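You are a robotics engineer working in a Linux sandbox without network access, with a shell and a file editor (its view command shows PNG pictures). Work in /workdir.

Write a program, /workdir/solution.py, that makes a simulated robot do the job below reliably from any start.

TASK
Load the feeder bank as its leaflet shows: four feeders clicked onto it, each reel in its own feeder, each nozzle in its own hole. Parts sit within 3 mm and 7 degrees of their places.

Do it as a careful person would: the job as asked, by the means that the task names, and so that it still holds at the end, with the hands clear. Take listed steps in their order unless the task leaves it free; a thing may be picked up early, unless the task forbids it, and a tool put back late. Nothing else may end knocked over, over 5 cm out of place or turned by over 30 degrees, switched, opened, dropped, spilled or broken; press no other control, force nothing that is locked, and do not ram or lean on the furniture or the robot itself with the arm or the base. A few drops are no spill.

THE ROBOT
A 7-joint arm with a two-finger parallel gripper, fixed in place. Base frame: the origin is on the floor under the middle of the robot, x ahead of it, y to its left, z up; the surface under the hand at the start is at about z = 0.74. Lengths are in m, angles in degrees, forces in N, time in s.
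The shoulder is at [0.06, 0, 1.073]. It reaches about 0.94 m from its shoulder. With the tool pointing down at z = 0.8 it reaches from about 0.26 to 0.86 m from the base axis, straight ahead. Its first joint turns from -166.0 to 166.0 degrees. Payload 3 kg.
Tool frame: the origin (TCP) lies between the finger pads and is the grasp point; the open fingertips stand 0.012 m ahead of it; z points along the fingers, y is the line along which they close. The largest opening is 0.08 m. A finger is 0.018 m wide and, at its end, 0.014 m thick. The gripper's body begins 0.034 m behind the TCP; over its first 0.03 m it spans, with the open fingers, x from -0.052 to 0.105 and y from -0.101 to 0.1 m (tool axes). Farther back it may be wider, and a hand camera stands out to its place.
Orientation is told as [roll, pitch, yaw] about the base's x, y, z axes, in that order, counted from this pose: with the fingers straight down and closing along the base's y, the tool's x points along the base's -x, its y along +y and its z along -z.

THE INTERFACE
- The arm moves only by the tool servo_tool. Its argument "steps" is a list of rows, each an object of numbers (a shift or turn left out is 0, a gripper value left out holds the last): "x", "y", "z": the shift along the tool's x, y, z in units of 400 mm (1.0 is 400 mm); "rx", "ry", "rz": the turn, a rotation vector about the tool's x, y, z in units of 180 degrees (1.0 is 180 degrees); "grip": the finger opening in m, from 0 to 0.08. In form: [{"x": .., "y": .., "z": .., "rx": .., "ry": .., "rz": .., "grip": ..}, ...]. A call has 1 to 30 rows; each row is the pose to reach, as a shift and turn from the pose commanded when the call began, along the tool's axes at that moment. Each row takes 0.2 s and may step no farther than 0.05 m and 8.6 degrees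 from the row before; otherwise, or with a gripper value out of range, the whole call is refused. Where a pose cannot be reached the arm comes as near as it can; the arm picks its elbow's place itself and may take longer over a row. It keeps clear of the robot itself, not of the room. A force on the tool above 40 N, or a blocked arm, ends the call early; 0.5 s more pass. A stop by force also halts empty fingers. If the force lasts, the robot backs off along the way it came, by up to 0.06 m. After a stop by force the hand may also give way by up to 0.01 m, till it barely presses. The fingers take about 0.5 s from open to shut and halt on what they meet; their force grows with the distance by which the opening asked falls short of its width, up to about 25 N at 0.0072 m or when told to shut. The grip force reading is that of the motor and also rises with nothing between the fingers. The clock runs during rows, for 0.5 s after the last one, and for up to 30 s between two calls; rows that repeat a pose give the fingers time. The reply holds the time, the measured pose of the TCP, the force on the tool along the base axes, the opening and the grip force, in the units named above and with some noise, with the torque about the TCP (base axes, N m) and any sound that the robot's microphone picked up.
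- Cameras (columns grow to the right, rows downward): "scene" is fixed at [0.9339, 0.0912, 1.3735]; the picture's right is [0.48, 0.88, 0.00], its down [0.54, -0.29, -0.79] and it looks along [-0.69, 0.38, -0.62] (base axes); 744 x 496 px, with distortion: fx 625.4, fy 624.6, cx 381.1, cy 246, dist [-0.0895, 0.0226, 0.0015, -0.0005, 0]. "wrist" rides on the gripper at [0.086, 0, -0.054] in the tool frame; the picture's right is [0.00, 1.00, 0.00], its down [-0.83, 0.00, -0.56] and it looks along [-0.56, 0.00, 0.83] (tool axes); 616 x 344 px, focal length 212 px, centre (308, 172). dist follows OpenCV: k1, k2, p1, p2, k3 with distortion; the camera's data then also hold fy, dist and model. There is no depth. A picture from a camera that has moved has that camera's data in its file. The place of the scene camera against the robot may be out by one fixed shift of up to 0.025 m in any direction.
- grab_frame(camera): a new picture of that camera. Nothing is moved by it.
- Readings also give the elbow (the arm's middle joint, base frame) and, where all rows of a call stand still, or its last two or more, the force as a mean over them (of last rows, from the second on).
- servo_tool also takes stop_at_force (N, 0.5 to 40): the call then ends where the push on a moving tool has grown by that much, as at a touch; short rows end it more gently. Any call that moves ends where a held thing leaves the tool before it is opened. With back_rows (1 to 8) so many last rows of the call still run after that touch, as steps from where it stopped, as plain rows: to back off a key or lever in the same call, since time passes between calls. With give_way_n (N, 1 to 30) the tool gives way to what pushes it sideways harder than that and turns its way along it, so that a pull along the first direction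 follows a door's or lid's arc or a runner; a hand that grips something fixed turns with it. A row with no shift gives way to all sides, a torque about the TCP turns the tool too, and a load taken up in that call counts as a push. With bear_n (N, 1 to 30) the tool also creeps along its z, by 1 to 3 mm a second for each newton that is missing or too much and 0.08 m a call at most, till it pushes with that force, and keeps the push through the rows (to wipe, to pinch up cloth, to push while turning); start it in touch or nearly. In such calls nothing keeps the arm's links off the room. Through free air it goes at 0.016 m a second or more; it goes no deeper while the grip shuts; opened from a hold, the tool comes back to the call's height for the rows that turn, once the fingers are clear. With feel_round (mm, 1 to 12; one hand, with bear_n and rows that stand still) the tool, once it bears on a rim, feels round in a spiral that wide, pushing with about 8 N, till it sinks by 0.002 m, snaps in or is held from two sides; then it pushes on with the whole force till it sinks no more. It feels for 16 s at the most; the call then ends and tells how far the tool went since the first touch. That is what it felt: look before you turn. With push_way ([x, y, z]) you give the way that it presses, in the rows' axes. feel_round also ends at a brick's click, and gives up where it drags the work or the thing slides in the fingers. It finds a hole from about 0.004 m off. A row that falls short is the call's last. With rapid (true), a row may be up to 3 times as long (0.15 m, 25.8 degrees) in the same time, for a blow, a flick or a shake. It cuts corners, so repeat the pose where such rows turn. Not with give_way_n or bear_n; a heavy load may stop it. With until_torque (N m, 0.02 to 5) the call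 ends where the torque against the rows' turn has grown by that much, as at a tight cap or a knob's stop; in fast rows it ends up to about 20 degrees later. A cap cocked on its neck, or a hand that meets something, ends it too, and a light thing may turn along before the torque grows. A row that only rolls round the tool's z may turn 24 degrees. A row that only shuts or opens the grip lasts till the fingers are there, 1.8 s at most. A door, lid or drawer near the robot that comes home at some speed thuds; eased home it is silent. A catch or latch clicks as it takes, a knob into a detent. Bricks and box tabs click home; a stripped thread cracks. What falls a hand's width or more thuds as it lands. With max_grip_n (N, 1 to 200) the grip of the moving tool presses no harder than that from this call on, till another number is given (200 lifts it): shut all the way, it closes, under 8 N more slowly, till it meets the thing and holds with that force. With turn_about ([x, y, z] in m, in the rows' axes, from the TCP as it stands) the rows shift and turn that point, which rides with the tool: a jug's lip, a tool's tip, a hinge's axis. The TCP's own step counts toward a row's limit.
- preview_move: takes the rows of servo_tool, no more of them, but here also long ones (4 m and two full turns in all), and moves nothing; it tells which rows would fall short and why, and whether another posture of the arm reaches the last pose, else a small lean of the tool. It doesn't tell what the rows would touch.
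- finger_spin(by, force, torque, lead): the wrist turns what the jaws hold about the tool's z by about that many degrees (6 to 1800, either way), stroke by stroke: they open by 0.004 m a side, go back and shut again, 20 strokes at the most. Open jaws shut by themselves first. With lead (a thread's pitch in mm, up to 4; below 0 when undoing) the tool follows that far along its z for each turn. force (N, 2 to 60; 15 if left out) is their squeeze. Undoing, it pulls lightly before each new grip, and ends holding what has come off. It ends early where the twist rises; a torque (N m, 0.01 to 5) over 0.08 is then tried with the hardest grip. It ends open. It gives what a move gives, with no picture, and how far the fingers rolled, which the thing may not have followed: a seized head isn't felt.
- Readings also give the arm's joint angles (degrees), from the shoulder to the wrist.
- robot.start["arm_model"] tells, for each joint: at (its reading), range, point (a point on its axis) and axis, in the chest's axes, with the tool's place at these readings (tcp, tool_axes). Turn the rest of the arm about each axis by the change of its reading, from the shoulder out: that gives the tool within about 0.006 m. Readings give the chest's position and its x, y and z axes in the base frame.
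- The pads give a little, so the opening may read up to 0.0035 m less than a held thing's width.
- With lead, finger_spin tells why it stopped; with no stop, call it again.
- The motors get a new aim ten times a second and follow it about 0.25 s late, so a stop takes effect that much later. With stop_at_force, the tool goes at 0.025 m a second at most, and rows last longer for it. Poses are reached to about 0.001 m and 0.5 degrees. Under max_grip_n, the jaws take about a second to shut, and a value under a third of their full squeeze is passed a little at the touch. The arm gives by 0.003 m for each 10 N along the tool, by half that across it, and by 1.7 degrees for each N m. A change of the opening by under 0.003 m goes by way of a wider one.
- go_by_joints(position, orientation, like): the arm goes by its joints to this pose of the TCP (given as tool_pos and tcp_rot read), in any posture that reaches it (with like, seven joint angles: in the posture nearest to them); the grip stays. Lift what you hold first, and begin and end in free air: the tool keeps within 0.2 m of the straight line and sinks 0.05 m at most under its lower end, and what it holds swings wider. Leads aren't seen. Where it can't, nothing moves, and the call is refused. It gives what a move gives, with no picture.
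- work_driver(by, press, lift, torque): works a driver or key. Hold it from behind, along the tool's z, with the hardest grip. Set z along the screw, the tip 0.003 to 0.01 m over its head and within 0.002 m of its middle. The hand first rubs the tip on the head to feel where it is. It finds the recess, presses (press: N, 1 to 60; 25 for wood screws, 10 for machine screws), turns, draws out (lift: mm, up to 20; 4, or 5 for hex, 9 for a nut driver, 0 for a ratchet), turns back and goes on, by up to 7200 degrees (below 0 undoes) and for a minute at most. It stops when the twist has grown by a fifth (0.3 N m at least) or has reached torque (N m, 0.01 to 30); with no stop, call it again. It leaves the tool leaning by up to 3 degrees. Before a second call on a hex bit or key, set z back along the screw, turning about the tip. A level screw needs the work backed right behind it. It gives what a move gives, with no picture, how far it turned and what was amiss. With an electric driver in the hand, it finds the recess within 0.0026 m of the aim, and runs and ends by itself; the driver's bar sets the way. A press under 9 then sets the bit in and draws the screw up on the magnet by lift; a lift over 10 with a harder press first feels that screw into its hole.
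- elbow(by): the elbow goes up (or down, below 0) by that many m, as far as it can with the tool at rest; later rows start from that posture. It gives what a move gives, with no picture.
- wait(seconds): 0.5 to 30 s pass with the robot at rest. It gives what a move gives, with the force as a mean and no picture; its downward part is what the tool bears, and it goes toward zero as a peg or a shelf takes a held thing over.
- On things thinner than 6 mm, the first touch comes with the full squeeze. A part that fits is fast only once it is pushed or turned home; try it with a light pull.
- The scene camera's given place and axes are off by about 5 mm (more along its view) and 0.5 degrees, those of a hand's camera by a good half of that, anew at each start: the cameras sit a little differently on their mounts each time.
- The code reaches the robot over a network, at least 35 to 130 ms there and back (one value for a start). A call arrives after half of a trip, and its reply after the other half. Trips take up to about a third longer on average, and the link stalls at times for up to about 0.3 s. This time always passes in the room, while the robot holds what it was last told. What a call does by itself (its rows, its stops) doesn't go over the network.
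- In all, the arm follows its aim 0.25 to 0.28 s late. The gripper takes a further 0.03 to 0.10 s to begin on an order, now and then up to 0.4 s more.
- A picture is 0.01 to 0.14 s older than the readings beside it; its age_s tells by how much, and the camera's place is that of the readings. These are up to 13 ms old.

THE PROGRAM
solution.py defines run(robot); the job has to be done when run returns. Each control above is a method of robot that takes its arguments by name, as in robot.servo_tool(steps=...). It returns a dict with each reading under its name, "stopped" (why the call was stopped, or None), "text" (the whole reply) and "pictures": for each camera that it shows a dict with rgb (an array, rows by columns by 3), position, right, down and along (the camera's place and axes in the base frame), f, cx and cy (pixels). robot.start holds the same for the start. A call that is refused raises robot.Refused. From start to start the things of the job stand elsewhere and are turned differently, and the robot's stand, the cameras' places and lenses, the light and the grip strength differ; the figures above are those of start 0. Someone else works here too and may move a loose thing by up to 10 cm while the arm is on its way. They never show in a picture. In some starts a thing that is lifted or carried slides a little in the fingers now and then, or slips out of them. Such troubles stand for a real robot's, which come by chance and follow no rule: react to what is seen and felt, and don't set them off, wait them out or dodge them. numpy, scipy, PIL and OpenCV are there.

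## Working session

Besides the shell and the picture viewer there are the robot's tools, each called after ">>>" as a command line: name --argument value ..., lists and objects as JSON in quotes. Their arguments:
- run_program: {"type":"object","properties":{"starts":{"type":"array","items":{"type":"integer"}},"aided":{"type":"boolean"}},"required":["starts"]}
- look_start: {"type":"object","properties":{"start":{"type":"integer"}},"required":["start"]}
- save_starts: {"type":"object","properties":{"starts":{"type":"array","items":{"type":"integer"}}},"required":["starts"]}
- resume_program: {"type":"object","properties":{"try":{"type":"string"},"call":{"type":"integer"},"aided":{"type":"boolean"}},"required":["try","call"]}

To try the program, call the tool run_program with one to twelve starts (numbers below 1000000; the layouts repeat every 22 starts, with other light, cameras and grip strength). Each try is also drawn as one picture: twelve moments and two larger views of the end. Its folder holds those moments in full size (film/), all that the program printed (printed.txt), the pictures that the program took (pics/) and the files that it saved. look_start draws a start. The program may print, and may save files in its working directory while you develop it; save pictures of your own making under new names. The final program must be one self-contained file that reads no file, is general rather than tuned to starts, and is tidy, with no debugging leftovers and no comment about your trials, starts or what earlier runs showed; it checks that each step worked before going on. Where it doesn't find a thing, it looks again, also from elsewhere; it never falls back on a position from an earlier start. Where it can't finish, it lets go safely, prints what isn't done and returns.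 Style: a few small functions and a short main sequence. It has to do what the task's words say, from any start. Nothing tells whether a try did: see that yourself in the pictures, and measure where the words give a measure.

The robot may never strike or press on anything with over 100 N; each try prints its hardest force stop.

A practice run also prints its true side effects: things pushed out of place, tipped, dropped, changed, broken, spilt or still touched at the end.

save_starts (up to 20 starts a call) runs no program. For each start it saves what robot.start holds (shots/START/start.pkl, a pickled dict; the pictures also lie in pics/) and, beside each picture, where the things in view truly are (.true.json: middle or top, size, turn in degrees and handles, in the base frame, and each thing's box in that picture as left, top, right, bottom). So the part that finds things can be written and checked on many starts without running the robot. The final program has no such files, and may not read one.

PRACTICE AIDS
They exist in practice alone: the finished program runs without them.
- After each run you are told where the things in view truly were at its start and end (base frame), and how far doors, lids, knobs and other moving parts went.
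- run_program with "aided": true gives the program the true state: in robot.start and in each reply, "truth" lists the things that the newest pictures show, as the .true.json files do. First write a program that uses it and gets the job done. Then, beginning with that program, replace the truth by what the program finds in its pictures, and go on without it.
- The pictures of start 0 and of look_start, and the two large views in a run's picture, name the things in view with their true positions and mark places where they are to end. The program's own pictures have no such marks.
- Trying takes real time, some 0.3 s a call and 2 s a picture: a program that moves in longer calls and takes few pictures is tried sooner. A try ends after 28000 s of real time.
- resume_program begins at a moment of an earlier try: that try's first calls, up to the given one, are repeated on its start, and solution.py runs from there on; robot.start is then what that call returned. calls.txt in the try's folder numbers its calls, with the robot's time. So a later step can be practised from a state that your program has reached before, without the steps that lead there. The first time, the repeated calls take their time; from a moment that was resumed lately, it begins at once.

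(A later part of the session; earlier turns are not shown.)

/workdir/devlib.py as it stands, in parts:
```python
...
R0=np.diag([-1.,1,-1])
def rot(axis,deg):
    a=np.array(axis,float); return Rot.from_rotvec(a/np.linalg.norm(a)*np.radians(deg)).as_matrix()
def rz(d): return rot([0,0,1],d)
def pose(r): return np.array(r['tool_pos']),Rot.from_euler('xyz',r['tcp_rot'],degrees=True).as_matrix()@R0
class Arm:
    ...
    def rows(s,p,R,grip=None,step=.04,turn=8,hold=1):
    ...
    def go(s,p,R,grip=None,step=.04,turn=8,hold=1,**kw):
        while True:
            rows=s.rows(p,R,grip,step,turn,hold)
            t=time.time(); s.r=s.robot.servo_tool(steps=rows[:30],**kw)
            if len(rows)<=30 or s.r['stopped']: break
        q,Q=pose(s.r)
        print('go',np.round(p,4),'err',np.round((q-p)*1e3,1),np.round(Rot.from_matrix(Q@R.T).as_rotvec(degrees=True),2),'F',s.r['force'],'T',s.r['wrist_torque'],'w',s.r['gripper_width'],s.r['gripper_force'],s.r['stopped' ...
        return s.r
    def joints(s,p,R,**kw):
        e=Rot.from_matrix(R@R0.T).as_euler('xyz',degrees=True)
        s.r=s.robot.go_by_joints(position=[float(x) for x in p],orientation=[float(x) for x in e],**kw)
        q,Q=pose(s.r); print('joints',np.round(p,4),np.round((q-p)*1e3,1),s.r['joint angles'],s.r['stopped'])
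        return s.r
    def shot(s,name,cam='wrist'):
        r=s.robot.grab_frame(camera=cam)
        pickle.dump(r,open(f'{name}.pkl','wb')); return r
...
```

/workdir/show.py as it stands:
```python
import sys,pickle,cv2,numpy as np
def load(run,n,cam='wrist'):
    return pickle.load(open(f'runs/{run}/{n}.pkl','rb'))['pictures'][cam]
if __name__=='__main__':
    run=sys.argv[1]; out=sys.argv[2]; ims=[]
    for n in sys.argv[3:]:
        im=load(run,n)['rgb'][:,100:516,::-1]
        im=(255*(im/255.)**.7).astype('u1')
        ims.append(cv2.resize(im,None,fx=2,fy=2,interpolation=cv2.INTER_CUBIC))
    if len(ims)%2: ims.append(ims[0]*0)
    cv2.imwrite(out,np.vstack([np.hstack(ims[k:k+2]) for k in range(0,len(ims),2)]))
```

View /workdir/v/a.png

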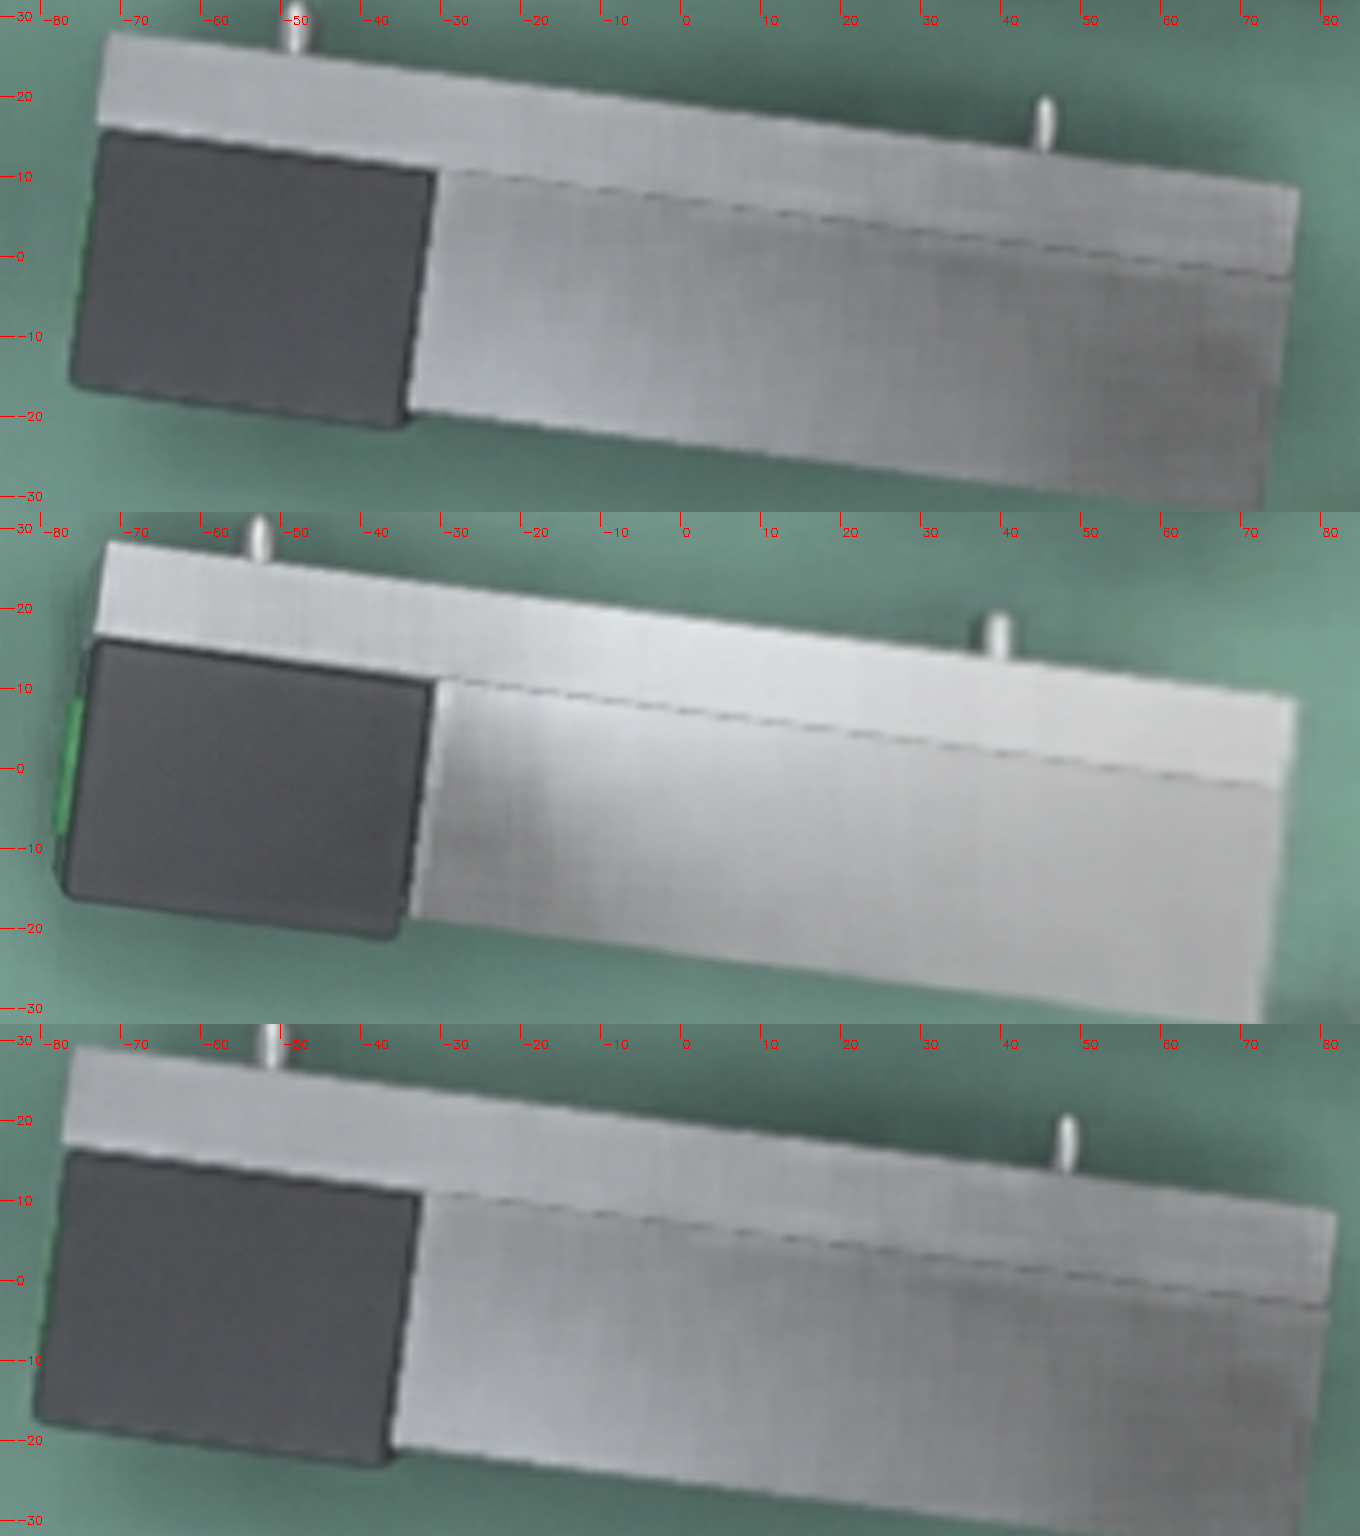

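View /workdir/v/b.png

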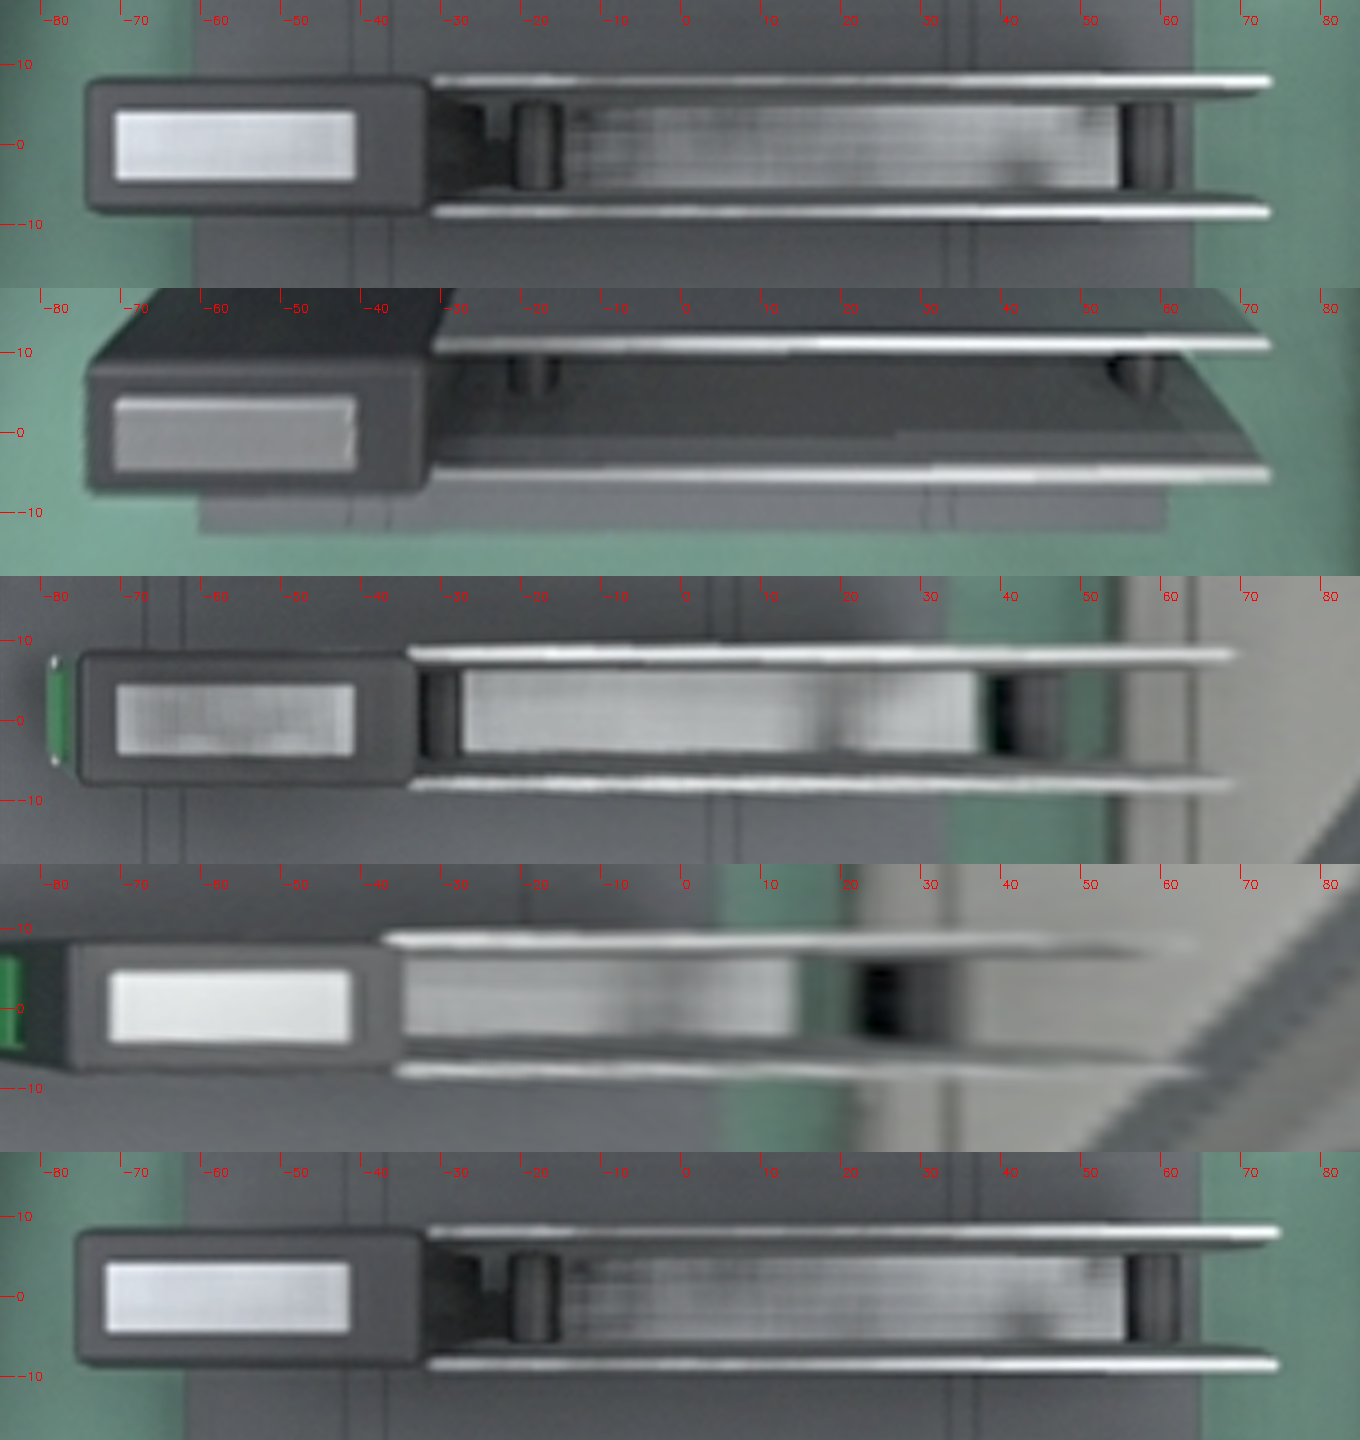

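```bash
cd /workdir; cat > body.py <<'E'
def run(robot):
    a=Arm(robot)
    def st(tag,p,R):
        q,Q=pose(a.r); print(tag,np.round((q-p)*1e3,1),np.round(Rot.from_matrix(Q@R.T).as_rotvec(degrees=True),2),a.r['t'],a.r['joint angles'])
    p=np.array([.5,.1,.9]);R=rz(20)@R0
    a.go(p,R,hold=0)
    for k in range(3):
        a.r=robot.wait(seconds=.5); st('wait',p,R)
    for k in range(4): a.go(p,R,hold=0)
    for d in([0,0,-.03],[0,0,-.03],[.01,0,0],[0,.002,0],[0,.0005,0],[0,.0005,0],[0,-.0005,0],[0,0,.05]):
        p=p+d; a.go(p,R,hold=0); a.r=robot.wait(seconds=.5); st('wait',p,R)
    p=np.array([.4,.3,.92]);R=rz(-60)@R0
    a.joints(p,R); st('j',p,R); print(a.r['text'])
    for k in range(2):
        a.r=robot.wait(seconds=.5); st('wait',p,R)
    a.r=robot.servo_tool(steps=[{}]); st('null',p,R)
    for k in range(3): a.go(p,R,hold=0)
    # towards the end of joint 7
    for y in(-70,-80,-90,-100,-110,-120):
        print(robot.preview_move(steps=a.rows(p,rz(y)@R0))['text'])
        a.go(p,rz(y)@R0); print(a.r['joint angles'],a.r['elbow'])
    print(a.r['text'])
    try:
        a.joints(p,rz(-95)@R0); a.joints(p,rz(-105)@R0); a.joints(p,rz(-115)@R0)
    except Exception as e: print(e)
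    a.joints(p,R0)
    for g in(.04,.03,.022,.02,0,.021):
        a.go(p,R0,grip=g,hold=4); a.shot(f'g{g}'); a.shot(f's{g}','scene')
    a.joints(np.array([.6,-.2,.95]),rz(20)@R0); a.go(np.array([.6,-.2,.95]),rz(20)@R0,grip=.02); a.shot('h0','scene')
    a.joints(np.array([.66,-.35,1.1]),rz(20)@R0); a.shot('h1','scene')
    a.joints(np.array([.66,-.35,1.1]),rz(110)@R0); a.shot('h2','scene')
    a.joints(np.array([.68,-.37,1.1]),rz(-70)@R0); a.shot('h3','scene')
E
cat devlib.py body.py > solution.py
```

```text
(no output)
```

>>> run_program --starts '[1]'

```text
start 1: the program ran to its end; ended at 70 s after 74 calls; force stops 0; side effects: none; picture: runs/005_start1/film.png
truly, at the start (base frame, m): feeder bank middle [0.612, 0.143, 0.751], turned -42.0 degrees; mini reel middle [0.77, -0.011, 0.793], turned -39.0 degrees; mini reel middle [0.717, 0.031, 0.793], turned -39.0 degrees; mini reel middle [0.797, -0.033, 0.793], turned -39.0 degrees; mini reel middle [0.744, 0.01, 0.793], turned -39.0 degrees; placer nozzle middle [0.859, 0.04, 0.756], turned -168.0 degrees; placer nozzle middle [0.578, -0.054, 0.756], turned 102.0 degrees; tape feeder middle [0.429, 0.314, 0.772], turned -45.0 degrees; tape feeder middle [0.363, 0.16, 0.749], turned -143.0 degrees; tape feeder middle [0.477, 0.266, 0.772], turned -45.0 degrees; tape feeder middle [0.502, 0.03, 0.749], turned -117.0 degrees; feeder stand middle [0.465, 0.278, 0.746], turned -45.0 degrees; feeder bank leaflet middle [0.752, 0.307, 0.873], turned -45.0 degrees
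truly, at the end (base frame, m): feeder bank middle [0.612, 0.143, 0.751], turned -42.0 degrees; mini reel middle [0.77, -0.011, 0.793], turned -39.0 degrees; mini reel middle [0.717, 0.031, 0.793], turned -39.0 degrees; mini reel middle [0.797, -0.033, 0.793], turned -39.0 degrees; mini reel middle [0.744, 0.01, 0.793], turned -39.0 degrees; placer nozzle middle [0.859, 0.04, 0.756], turned -168.0 degrees; placer nozzle middle [0.578, -0.054, 0.756], turned 102.0 degrees; tape feeder middle [0.502, 0.03, 0.749], turned -117.0 degrees; thumb nut middle [0.982, -0.268, 0.83], turned -45.0 degrees; finger guard middle [1.008, -0.293, 0.818], turned -45.0 degrees; thumb nut middle [1.033, -0.319, 0.83], turned -45.0 degrees; drive fan middle [1.008, -0.293, 0.805], turned -45.0 degrees
22 -0.03  0.1 ] F [-0.2, 0.5, 0.0] T [0.0, 0.0, 0.0] w 0.0801 0.1 None t 37.9 [] 0.9 []
[-46.4, -40.1, 89.2, 141.6, 52.9, 53.5, 114.3] [-0.0211, 0.2015, 1.3162]
every row is in reach
go [0.4  0.3  0.92] err [-0.8 -0.5 -0.7] [ 0.22 -0.01 -0.1 ] F [0.9, -0.7, 0.1] T [-0.02, -0.02, -0.02] w 0.0801 0.1 None t 39.1 [] 0.9 []
[-46.9, -51.7, 88.2, 140.8, 62.6, 62.3, 118.6] [-0.0497, 0.2329, 1.2727]
t: 39.1
tool_pos: [0.3992, 0.2995, 0.9193]
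tcp_rot: [-0.1, 0.2, -120.1]
force: [0.9, -0.7, 0.1]
wrist_torque: [-0.02, -0.02, -0.02]
gripper_width: 0.0801
gripper_force: 0.1
joint angles: [-46.9, -51.7, 88.2, 140.8, 62.6, 62.3, 118.6]
elbow: [-0.0497, 0.2329, 1.2727]
joints allow a turn about the tool's z of: [0.0, -360.0]
chest position: [-0.0, 0.0002, 1.073]
chest axes: [[1.0, 0.0, 0.0], [0.0, 1.0, 0.0], [0.0, 0.0, 1.0]]
joints [0.4  0.3  0.92] [0.1 0.  0.3] [-47.2, -54.3, 87.9, 140.3, 64.3, 64.6, 92.6] None
joints [0.4  0.3  0.92] [-0.1  0.1  0.4] [-47.9, -64.9, 86.6, 139.5, 70.5, 73.2, 99.9] None
joints [0.4  0.3  0.92] [ 0.   0.  -0.5] [-48.9, -75.6, 85.0, 138.9, 76.6, 82.3, 107.5] None
joints [0.4  0.3  0.92] [ 0.  -0.2 -0.4] [-46.3, -40.0, 89.3, 141.7, 53.0, 53.3, 4.4] None
go [0.4  0.3  0.92] err [0.1 0.7 0.7] [ 0.3  0.1 -0.1] F [0.1, -0.4, -0.7] T [0.02, 0.0, 0.04] w 0.0399 0.0 None t 47.4 [] 1.6 []
go [0.4  0.3  0.92] err [ 0.2 -0.3 -0.1] [-0.2 -0.1 -0.1] F [-0.1, 0.6, 0.9] T [0.01, 0.0, 0.01] w 0.0299 0.0 None t 49.1 [] 0.8 []
go [0.4  0.3  0.92] err [ 0.3 -0.3 -0.1] [-0.2 -0.1 -0.1] F [-0.1, 0.1, 0.9] T [-0.01, 0.02, -0.01] w 0.0219 0.0 None t 50.8 [] 0.9 []
go [0.4  0.3  0.92] err [-0.3 -0.8 -0.2] [0.3 0.1 0.4] F [-0.2, -0.3, -0.3] T [0.01, 0.01, -0.01] w 0.0203 0.0 None t 52.5 [] 1.1 []
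go [0.4  0.3  0.92] err [-0.7  0.2  0.8] [-0.1 -0.1 -0.1] F [-0.2, -0.9, 0.3] T [-0.03, -0.01, -0.02] w 0.0 29.4 None t 54.2 [] 0.9 []
go [0.4  0.3  0.92] err [ 0.2  0.5 -0.3] [-0.1  0.  -0.1] F [-0.6, 0.1, -0.2] T [-0.01, -0.01, 0.0] w 0.0209 0.1 None t 56.0 [] 0.9 []
joints [ 0.6  -0.2   0.95] [-0.4 -0.5 -0.2] [-53.2, 15.8, 33.8, 120.3, -11.7, 47.0, -32.5] None
go [ 0.6  -0.2   0.95] err [0.6 0.3 0.1] [-0.03  0.09 -0.3 ] F [-0.4, -0.1, -0.3] T [0.01, 0.01, 0.02] w 0.0201 0.1 None t 60.1 [] 1.1 []
joints [ 0.66 -0.35  1.1 ] [0.2 0.1 0.1] [-31.8, 26.6, 2.1, 77.1, -0.9, 76.6, -49.8] None
joints [ 0.66 -0.35  1.1 ] [-0.1  0.1  0. ] [-58.2, 31.2, 38.2, 77.0, -18.9, 78.2, -130.4] None
joints [ 0.68 -0.37  1.1 ] [-0.2 -0.2  0.3] [-16.1, 34.9, -22.4, 66.4, 12.7, 81.1, 33.2] None
```

```bash
cd /workdir; head -75 runs/005_start1/printed.txt | cut -c1-150; python3 -c "
from show import *
ims=[load('005_start1',n,'scene')['rgb'][...,::-1] for n in('h0','h1','h2','h3')]
cv2.imwrite('v/a.png',np.vstack([np.hstack(ims[:2]),np.hstack(ims[2:])]))"
```

```text
go [0.5 0.1 0.9] err [-2.5 -2.5 -0.4] [ 0.06  0.13 -0.1 ] F [0.0, 0.4, -0.6] T [0.01, 0.04, -0.01] w 0.0801 0.0 None t 1.8 [] 1.0 []
wait [-2.7 -2.3 -0.1] [-0.03  0.09 -0.3 ] 2.9 [23.6, 0.7, -10.9, 147.2, 0.2, 32.2, -7.2]
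wait [-2.7 -2.3 -0.1] [-0.03  0.09 -0.3 ] 3.9 [23.6, 0.7, -10.9, 147.2, 0.2, 32.2, -7.2]
wait [-2.7 -2.3 -0.1] [-0.03  0.09 -0.3 ] 4.9 [23.6, 0.7, -10.9, 147.2, 0.2, 32.2, -7.2]
go [0.5 0.1 0.9] err [ 0.5  1.3 -0.2] [-0.03  0.09  0.2 ] F [1.1, 0.8, 0.9] T [-0.01, -0.01, 0.01] w 0.0801 0.0 None t 5.8 [] 0.5 []
go [0.5 0.1 0.9] err [-0.2 -0.1 -0.2] [0.  0.  0.2] F [0.0, -0.6, -1.0] T [0.01, -0.02, 0.05] w 0.0801 0.0 None t 6.5 [] 1.5 []
go [0.5 0.1 0.9] err [ 0.8  0.3 -0.2] [-0.03  0.09  0.2 ] F [0.9, -0.6, -0.2] T [-0.04, 0.02, -0.01] w 0.0801 0.1 None t 7.3 [] 0.6 []
go [0.5 0.1 0.9] err [ 0.6  0.2 -0.2] [ 0.14 -0.38 -0.3 ] F [0.2, 1.1, 0.5] T [-0.03, -0.01, 0.03] w 0.0801 0.0 None t 8.1 [] 0.6 []
go [0.5  0.1  0.87] err [-0.8 -0.1  0. ] [-0.03  0.09 -0.3 ] F [0.4, 0.8, 0.1] T [0.0, -0.01, -0.04] w 0.0801 0.0 None t 8.9 [] 0.6 []
wait [-0.8  0.   0.2] [-0.03  0.09 -0.3 ] 9.9 [23.5, 5.5, -10.3, 147.0, 2.1, 27.6, -8.4]
go [0.5  0.1  0.84] err [ 0.   1.6 -1. ] [-0.03  0.09  0.2 ] F [-0.7, 0.2, -0.5] T [-0.02, 0.01, 0.0] w 0.0801 0.1 None t 10.7 [] 0.5 []
wait [-1.   1.5 -1.2] [-0.03  0.09  0.2 ] 11.7 [23.0, 10.7, -9.3, 146.8, 4.4, 22.7, -10.3]
go [0.51 0.1  0.84] err [1.8 0.  0.2] [-0.03  0.09  0.2 ] F [0.7, 0.0, 1.0] T [-0.06, 0.0, -0.01] w 0.0801 0.1 None t 12.5 [] 1.3 []
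wait [1.7 0.  0.3] [-0.03  0.09  0.2 ] 13.5 [22.5, 11.9, -9.3, 144.6, 4.6, 23.9, -11.1]
go [0.51  0.102 0.84 ] err [ 0.1 -0.6 -1. ] [-0.03  0.09  0.2 ] F [-0.3, -0.6, 1.0] T [-0.01, 0.01, 0.0] w 0.0801 0.0 None t 14.3 [] 0.5 []
wait [ 0.  -0.5 -1. ] [-0.03  0.09  0.2 ] 15.4 [22.6, 11.9, -9.2, 144.8, 4.6, 23.6, -10.8]
go [0.51   0.1025 0.84  ] err [-0.2 -1.   0.1] [ 0.17 -0.47 -0.3 ] F [0.1, 0.0, -0.5] T [-0.01, -0.01, 0.03] w 0.0801 0.0 None t 16.1 [] 0.6 []
wait [-0.4 -0.8  1.2] [ 0.14 -0.38 -0.3 ] 17.2 [22.7, 11.4, -9.2, 145.2, 4.7, 23.2, -10.4]
go [0.51  0.103 0.84 ] err [ 0.4 -0.   0.1] [-0.03  0.09 -0.3 ] F [-0.6, -0.3, 0.2] T [-0.01, -0.02, 0.0] w 0.0801 0.1 None t 18.0 [] 1.2 []
wait [ 0.4 -0.1  0.2] [-0.03  0.09 -0.3 ] 19.0 [22.8, 11.8, -9.2, 144.7, 4.6, 23.8, -10.1]
go [0.51   0.1025 0.84  ] err [0.2 0.4 1.6] [-0.03  0.09  0.2 ] F [-0.3, 0.7, 0.3] T [0.01, -0.02, -0.01] w 0.0801 0.1 None t 19.8 [] 0.6 []
wait [0.3 0.4 1.6] [-0.03  0.09  0.2 ] 20.9 [22.7, 11.6, -9.2, 144.7, 4.4, 24.0, -10.5]
go [0.51   0.1025 0.89  ] err [-0.2 -0.7 -0.7] [-0.03  0.09  0.2 ] F [1.2, 0.3, 1.3] T [0.03, -0.02, 0.04] w 0.0801 0.0 None t 21.8 [] 0.5 []
wait [ 0.1 -0.9 -0.5] [-0.03  0.09  0.2 ] 22.9 [23.0, 4.1, -10.1, 144.9, 1.3, 31.2, -8.4]
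joints [0.4  0.3  0.92] [-0.6 -0.2 -0.1] [-43.8, -18.3, 87.5, 144.4, 29.1, 40.3, 80.6] None
j [-0.6 -0.2 -0.1] [-0.05  0.09 -0.1 ] 26.4 [-43.8, -18.3, 87.5, 144.4, 29.1, 40.3, 80.6]
t: 26.4
tool_pos: [0.3994, 0.2998, 0.9199]
tcp_rot: [-0.1, 0.0, -60.1]
force: [0.3, -0.1, 0.6]
wrist_torque: [0.04, 0.0, -0.01]
gripper_width: 0.0801
gripper_force: 0.0
joint angles: [-43.8, -18.3, 87.5, 144.4, 29.1, 40.3, 80.6]
elbow: [0.0469, 0.1245, 1.3736]
chest position: [-0.0001, 0.0001, 1.073]
chest axes: [[1.0, 0.0, 0.0], [0.0, 1.0, 0.0], [0.0, 0.0, 1.0]]
wait [-0.5 -0.3  0. ] [-0.05  0.09 -0.  ] 27.5 [-43.7, -18.3, 87.4, 144.5, 29.1, 40.3, 80.5]
wait [-0.5 -0.3  0. ] [-0.05  0.09 -0.  ] 28.6 [-43.7, -18.3, 87.4, 144.5, 29.1, 40.3, 80.5]
null [-0.5 -0.3  0. ] [-0.05  0.09 -0.  ] 29.4 [-43.7, -18.3, 87.4, 144.5, 29.1, 40.3, 80.5]
go [0.4  0.3  0.92] err [0.5 0.1 0.1] [-0.05  0.09 -0.  ] F [0.8, -0.1, 0.3] T [0.01, 0.02, 0.01] w 0.0801 0.0 None t 30.1 [] 0.6 []
go [0.4  0.3  0.92] err [0.5 0.  0.1] [-0.05  0.09 -0.  ] F [-0.9, 0.7, 0.2] T [-0.03, 0.0, 0.0] w 0.0801 0.3 None t 30.9 [] 0.6 []
go [0.4  0.3  0.92] err [-0.6 -0.3 -0.2] [ 0.11 -0.4   0.  ] F [-0.1, 0.3, -0.4] T [0.01, -0.02, 0.0] w 0.0801 0.1 None t 31.7 [] 0.5 []
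every row is in reach
go [0.4  0.3  0.92] err [0.1 0.6 0.1] [-0.13  0.06 -0.1 ] F [0.0, -0.3, 0.2] T [-0.02, 0.02, -0.05] w 0.0801 0.1 None t 32.9 [] 0.7 []
[-44.6, -20.6, 88.4, 144.0, 32.1, 41.4, 88.5] [0.0373, 0.1322, 1.3694]
every row is in reach
go [0.4  0.3  0.92] err [ 0.1  0.3 -0.1] [-0.12  0.08 -0.  ] F [0.0, -0.3, -0.1] T [0.0, 0.02, 0.02] w 0.0801 0.2 None t 34.1 [] 0.9 []
[-44.9, -22.9, 88.8, 143.7, 35.1, 42.6, 96.2] [0.0336, 0.1436, 1.3639]
every row is in reach
go [0.4  0.3  0.92] err [ 0.  -0.1 -0.3] [0.4 0.3 0.1] F [0.4, -0.2, 0.2] T [0.0, 0.02, -0.01] w 0.0801 0.0 None t 35.3 [] 0.8 []
[-45.2, -24.8, 88.8, 143.6, 38.3, 43.7, 103.8] [0.0272, 0.1483, 1.3597]
every row is in reach
go [0.4  0.3  0.92] err [ 0.7 -0.1  0.6] [-0.07 -0.39  0.  ] F [-0.6, 0.0, 0.1] T [0.01, -0.02, 0.0] w 0.0801 0.0 None t 36.6 [] 1.0 []
[-45.6, -32.9, 89.1, 142.7, 46.3, 48.1, 108.6] [-0.0006, 0.1794, 1.3401]
every row is in reach
go [0.4  0.3  0.92] err [0.2 0.1 0. ] [-0.22 -0.03  0.1 ] F [-0.2, 0.5, 0.0] T [0.0, 0.0, 0.0] w 0.0801 0.1 None t 37.9 [] 0.9 []
[-46.4, -40.1, 89.2, 141.6, 52.9, 53.5, 114.3] [-0.0211, 0.2015, 1.3162]
every row is in reach
go [0.4  0.3  0.92] err [-0.8 -0.5 -0.7] [ 0.22 -0.01 -0.1 ] F [0.9, -0.7, 0.1] T [-0.02, -0.02, -0.02] w 0.0801 0.1 None t 39.1 [] 0.9 []
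[-46.9, -51.7, 88.2, 140.8, 62.6, 62.3, 118.6] [-0.0497, 0.2329, 1.2727]
t: 39.1
tool_pos: [0.3992, 0.2995, 0.9193]
tcp_rot: [-0.1, 0.2, -120.1]
force: [0.9, -0.7, 0.1]
wrist_torque: [-0.02, -0.02, -0.02]
gripper_width: 0.0801
gripper_force: 0.1
joint angles: [-46.9, -51.7, 88.2, 140.8, 62.6, 62.3, 118.6]
elbow: [-0.0497, 0.2329, 1.2727]
joints allow a turn about the tool's z of: [0.0, -360.0]
chest position: [-0.0, 0.0002, 1.073]
chest axes: [[1.0, 0.0, 0.0], [0.0, 1.0, 0.0], [0.0, 0.0, 1.0]]
joints [0.4  0.3  0.92] [0.1 0.  0.3] [-47.2, -54.3, 87.9, 140.3, 64.3, 64.6, 92.6] None
joints [0.4  0.3  0.92] [-0.1  0.1  0.4] [-47.9, -64.9, 86.6, 139.5, 70.5, 73.2, 99.9] None
```

View /workdir/v/a.png

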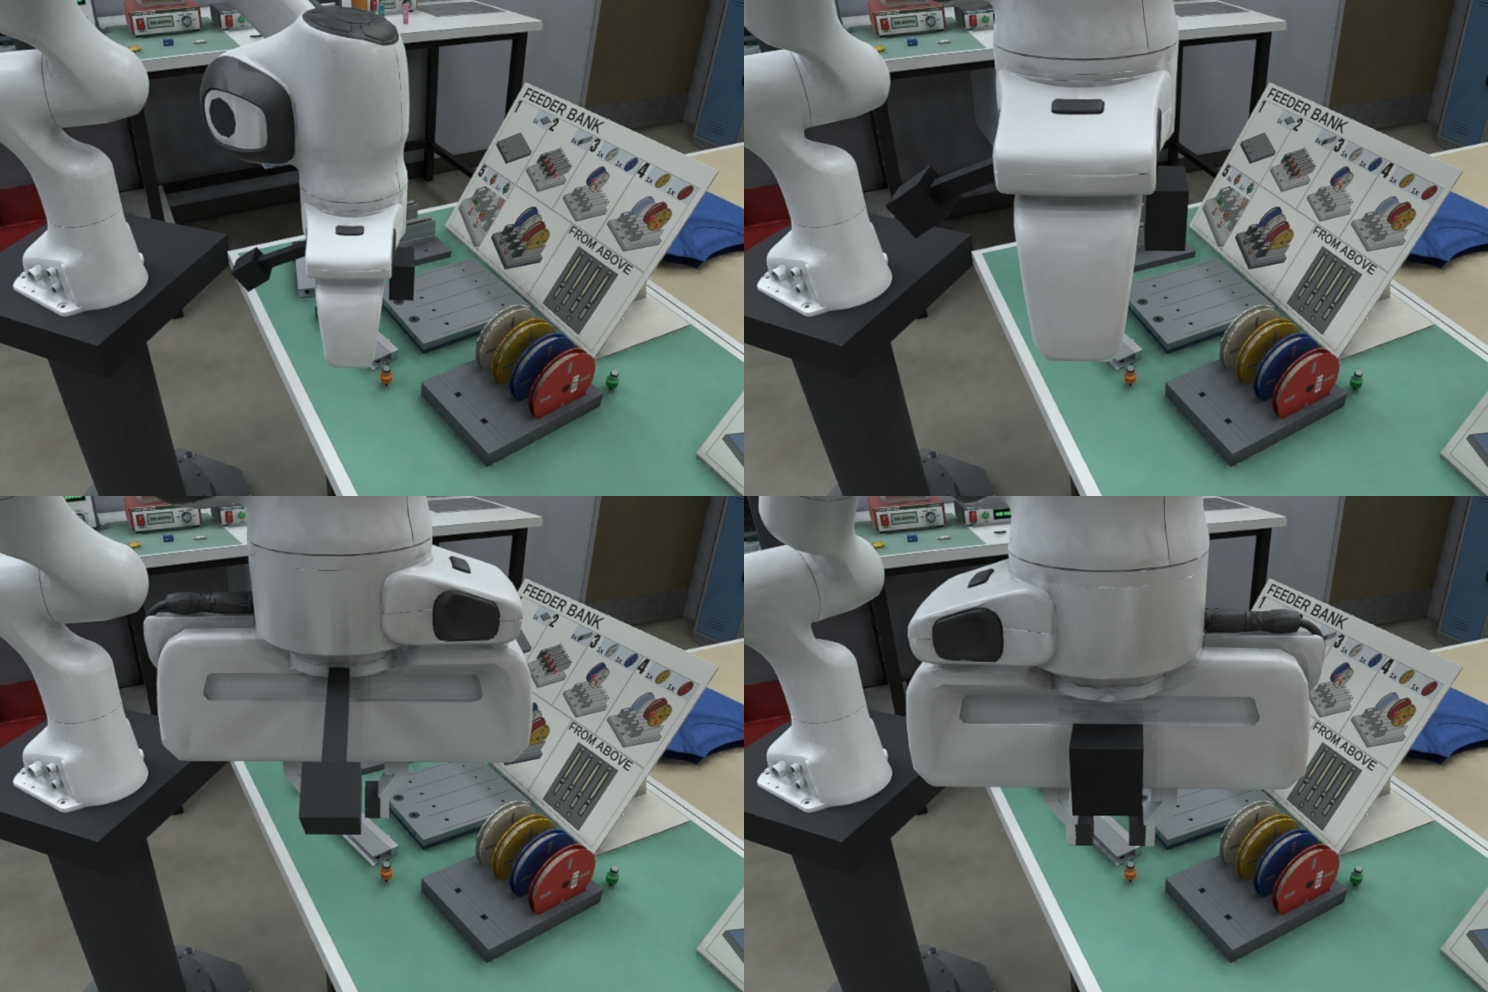

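```bash
cd /workdir; cat > body.py <<'E'
def run(robot):
    a=Arm(robot)
    p=np.array([.5,.1,.9]);R=rz(20)@R0
    a.joints(p,R)
    def step(rows,**kw):
        p0,Ra=pose(a.r)
        st=[dict(zip(('x','y','z','rx','ry','rz'),map(float,[*(np.array(r[:3])/400),*(np.array(r[3:])/180)]))) for r in rows]
        a.r=robot.servo_tool(steps=st,**kw); p1,Rb=pose(a.r)
        print(len(rows),np.round(rows[-1],2),'->',np.round(Ra.T@(p1-p0)*1e3,1),np.round(Rot.from_matrix(Ra.T@Rb).as_rotvec(degrees=True),1),kw,a.r['t'])
    for v in(.2,.2,.2,.2,.4,.4,.6,.6,.8,1,1.2,1.4,1.6,2.3,-.3,-.3,-.6,-.6,-1.3,-2.6,10.3,-10.3,30.4,-30.4):
        step([[0,v,0,0,0,0]])
    for v in(.1,.1,.1,.2,.2,.3,.3,.4,.7,-.1,-.2,-.3,-.7,5.2,-5.2):
        step([[0,0,0,0,0,v]])
    for k in range(2):
      for s in(1,-1):
        step([[s*40*i,s*13.3*i,0,0,0,0] for i in(1,2,3)])
    for k in range(2):
      for s in(1,-1):
        step([[s*4*i,s*1.33*i,0,0,0,0] for i in range(1,31)])
    for v in(.2,.2,.4,.4,.6,-.3,-.3): step([[0,v,0,0,0,0]],stop_at_force=20)
    rng=np.random.default_rng(0)
    for k in range(14):
        q=p+rng.uniform(-1,1,3)*(.003 if k>5 else .03);Q=rot(rng.normal(size=3),1)@R
        a.joints(q,Q); print(np.round(Rot.from_matrix(pose(a.r)[1]@Q.T).as_rotvec(degrees=True),2),a.r['t'])
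E
cat devlib.py body.py > solution.py
```

```text
(no output)
```

>>> run_program --starts '[1]' --aided true

```text
start 1: the program ran to its end; ended at 82 s after 69 calls; force stops 0; side effects: none; picture: runs/006_start1/film.png
truly, at the start (base frame, m): feeder bank middle [0.612, 0.143, 0.751], turned -42.0 degrees; mini reel middle [0.77, -0.011, 0.793], turned -39.0 degrees; mini reel middle [0.717, 0.031, 0.793], turned -39.0 degrees; mini reel middle [0.797, -0.033, 0.793], turned -39.0 degrees; mini reel middle [0.744, 0.01, 0.793], turned -39.0 degrees; placer nozzle middle [0.859, 0.04, 0.756], turned -168.0 degrees; placer nozzle middle [0.578, -0.054, 0.756], turned 102.0 degrees; tape feeder middle [0.429, 0.314, 0.772], turned -45.0 degrees; tape feeder middle [0.363, 0.16, 0.749], turned -143.0 degrees; tape feeder middle [0.477, 0.266, 0.772], turned -45.0 degrees; tape feeder middle [0.502, 0.03, 0.749], turned -117.0 degrees; feeder stand middle [0.465, 0.278, 0.746], turned -45.0 degrees; feeder bank leaflet middle [0.752, 0.307, 0.873], turned -45.0 degrees
truly, at the end (base frame, m): feeder bank middle [0.612, 0.143, 0.751], turned -42.0 degrees; mini reel middle [0.77, -0.011, 0.793], turned -39.0 degrees; mini reel middle [0.717, 0.031, 0.793], turned -39.0 degrees; mini reel middle [0.797, -0.033, 0.793], turned -39.0 degrees; mini reel middle [0.744, 0.01, 0.793], turned -39.0 degrees; placer nozzle middle [0.859, 0.04, 0.756], turned -168.0 degrees; placer nozzle middle [0.578, -0.054, 0.756], turned 102.0 degrees; tape feeder middle [0.429, 0.314, 0.772], turned -45.0 degrees; tape feeder middle [0.363, 0.16, 0.749], turned -143.0 degrees; tape feeder middle [0.477, 0.266, 0.772], turned -45.0 degrees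; tape feeder middle [0.502, 0.03, 0.749], turned -117.0 degrees; feeder stand middle [0.465, 0.278, 0.746], turned -45.0 degrees; reel stand middle [0.738, -0.025, 0.751], turned -39.0 degrees; feeder bank leaflet middle [0.752, 0.307, 0.873], turned -45.0 degrees
42.1    1.1] [0. 0. 0.] {} 51.5
30 [120.   39.9   0.    0.    0.    0. ] -> [119.5  42.3  -0.7] [-0.  -0.1 -0. ] {} 58.0
30 [-120.   -39.9    0.     0.     0.     0. ] -> [-118.9  -40.3    0.4] [0.  0.1 0. ] {} 64.6
1 [0.  0.2 0.  0.  0.  0. ] -> [-0.2 -0.7 -0.1] [-0.  -0.1 -0. ] {'stop_at_force': 20} 65.4
1 [0.  0.2 0.  0.  0.  0. ] -> [-0.   0.1  0.1] [0.  0.1 0. ] {'stop_at_force': 20} 66.1
1 [0.  0.4 0.  0.  0.  0. ] -> [-0.9  1.   0. ] [0. 0. 0.] {'stop_at_force': 20} 66.9
1 [0.  0.4 0.  0.  0.  0. ] -> [ 1.  -0.2  0. ] [-0.  -0.1 -0. ] {'stop_at_force': 20} 67.7
1 [0.  0.6 0.  0.  0.  0. ] -> [-1.5  1.4 -1.1] [0.  0.1 0. ] {'stop_at_force': 20} 68.5
1 [ 0.  -0.3  0.   0.   0.   0. ] -> [ 1.2 -0.3  1.1] [-0.  -0.1 -0. ] {'stop_at_force': 20} 69.2
1 [ 0.  -0.3  0.   0.   0.   0. ] -> [-0.1  0.1 -0.1] [0.  0.1 0. ] {'stop_at_force': 20} 70.0
joints [0.5082 0.0862 0.8725] [-0.2 -0.8 -0.1] [7.4, 5.7, 3.3, 146.6, -0.8, 26.9, -9.3] None
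[-0.07 -0.    0.15] 70.9
joints [0.5064 0.1138 0.9026] [-0.4  0.4  0.1] [9.6, 1.9, 4.8, 145.0, -2.2, 32.9, -3.9] None
[-0.01  0.01  0.27] 71.8
joints [0.5214 0.072  0.9138] [ 0.1 -0.2  0.5] [6.8, 1.2, 2.2, 143.6, -1.7, 34.9, -9.4] None
[-0.11  0.04  0.13] 72.9
joints [0.488  0.0954 0.8717] [-0.6 -0.1  0.2] [8.3, 3.4, 4.1, 150.0, 1.2, 25.8, -8.8] None
[ 0.03 -0.31 -0.02] 73.8
joints [0.5069 0.093  0.9298] [-0.2 -0.3 -0.5] [8.1, -2.3, 3.8, 145.1, -1.5, 37.1, -7.2] None
[-0.06  0.09  0.09] 74.9
joints [0.5113 0.0933 0.8781] [ 0.1  0.3 -0.2] [7.9, 5.7, 3.6, 145.0, 0.2, 29.6, -9.0] None
[-0.36 -0.05 -0.22] 75.8
joints [0.4999 0.1023 0.9026] [-0.1  0.3 -0. ] [8.6, 0.5, 4.5, 147.0, 0.5, 31.9, -7.9] None
[-0.17 -0.08 -0.01] 76.8
joints [0.5006 0.099  0.8993] [-0.1 -0.2 -0.2] [8.4, 1.3, 4.2, 146.3, 0.2, 32.8, -8.1] None
[ 0.27 -0.11 -0.3 ] 77.6
joints [0.4975 0.102  0.9017] [-0.2  0.4 -0. ] [8.8, 0.6, 4.5, 146.8, -2.1, 32.9, -5.4] None
[-0.2   0.03  0.03] 78.4
joints [0.499  0.0979 0.8997] [ 0.4 -0.4  0.1] [8.3, 0.7, 4.2, 147.3, 0.1, 31.4, -7.1] None
[-0.25  0.21 -0.07] 79.2
joints [0.4994 0.0982 0.8975] [ 0.2 -0.3 -0.3] [8.4, 1.4, 4.2, 146.5, -1.3, 32.6, -5.8] None
[ 0.09 -0.11 -0.1 ] 80.0
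joints [0.4982 0.1027 0.8992] [ 0.   0.2 -0.2] [8.8, 1.0, 4.5, 146.8, -2.0, 32.3, -5.2] None
[ 0.01 -0.05 -0.09] 80.8
joints [0.4996 0.1027 0.9   ] [ 0.3 -0.4  0.4] [8.6, 1.3, 4.4, 145.9, 0.5, 33.6, -6.6] None
[-0.05  0.14 -0.23] 81.6
joints [0.5027 0.0998 0.9015] [-0.1 -0.3 -0.1] [8.3, 1.2, 4.2, 146.2, 1.7, 32.6, -8.6] None
[0.06 0.06 0.  ] 82.4
```

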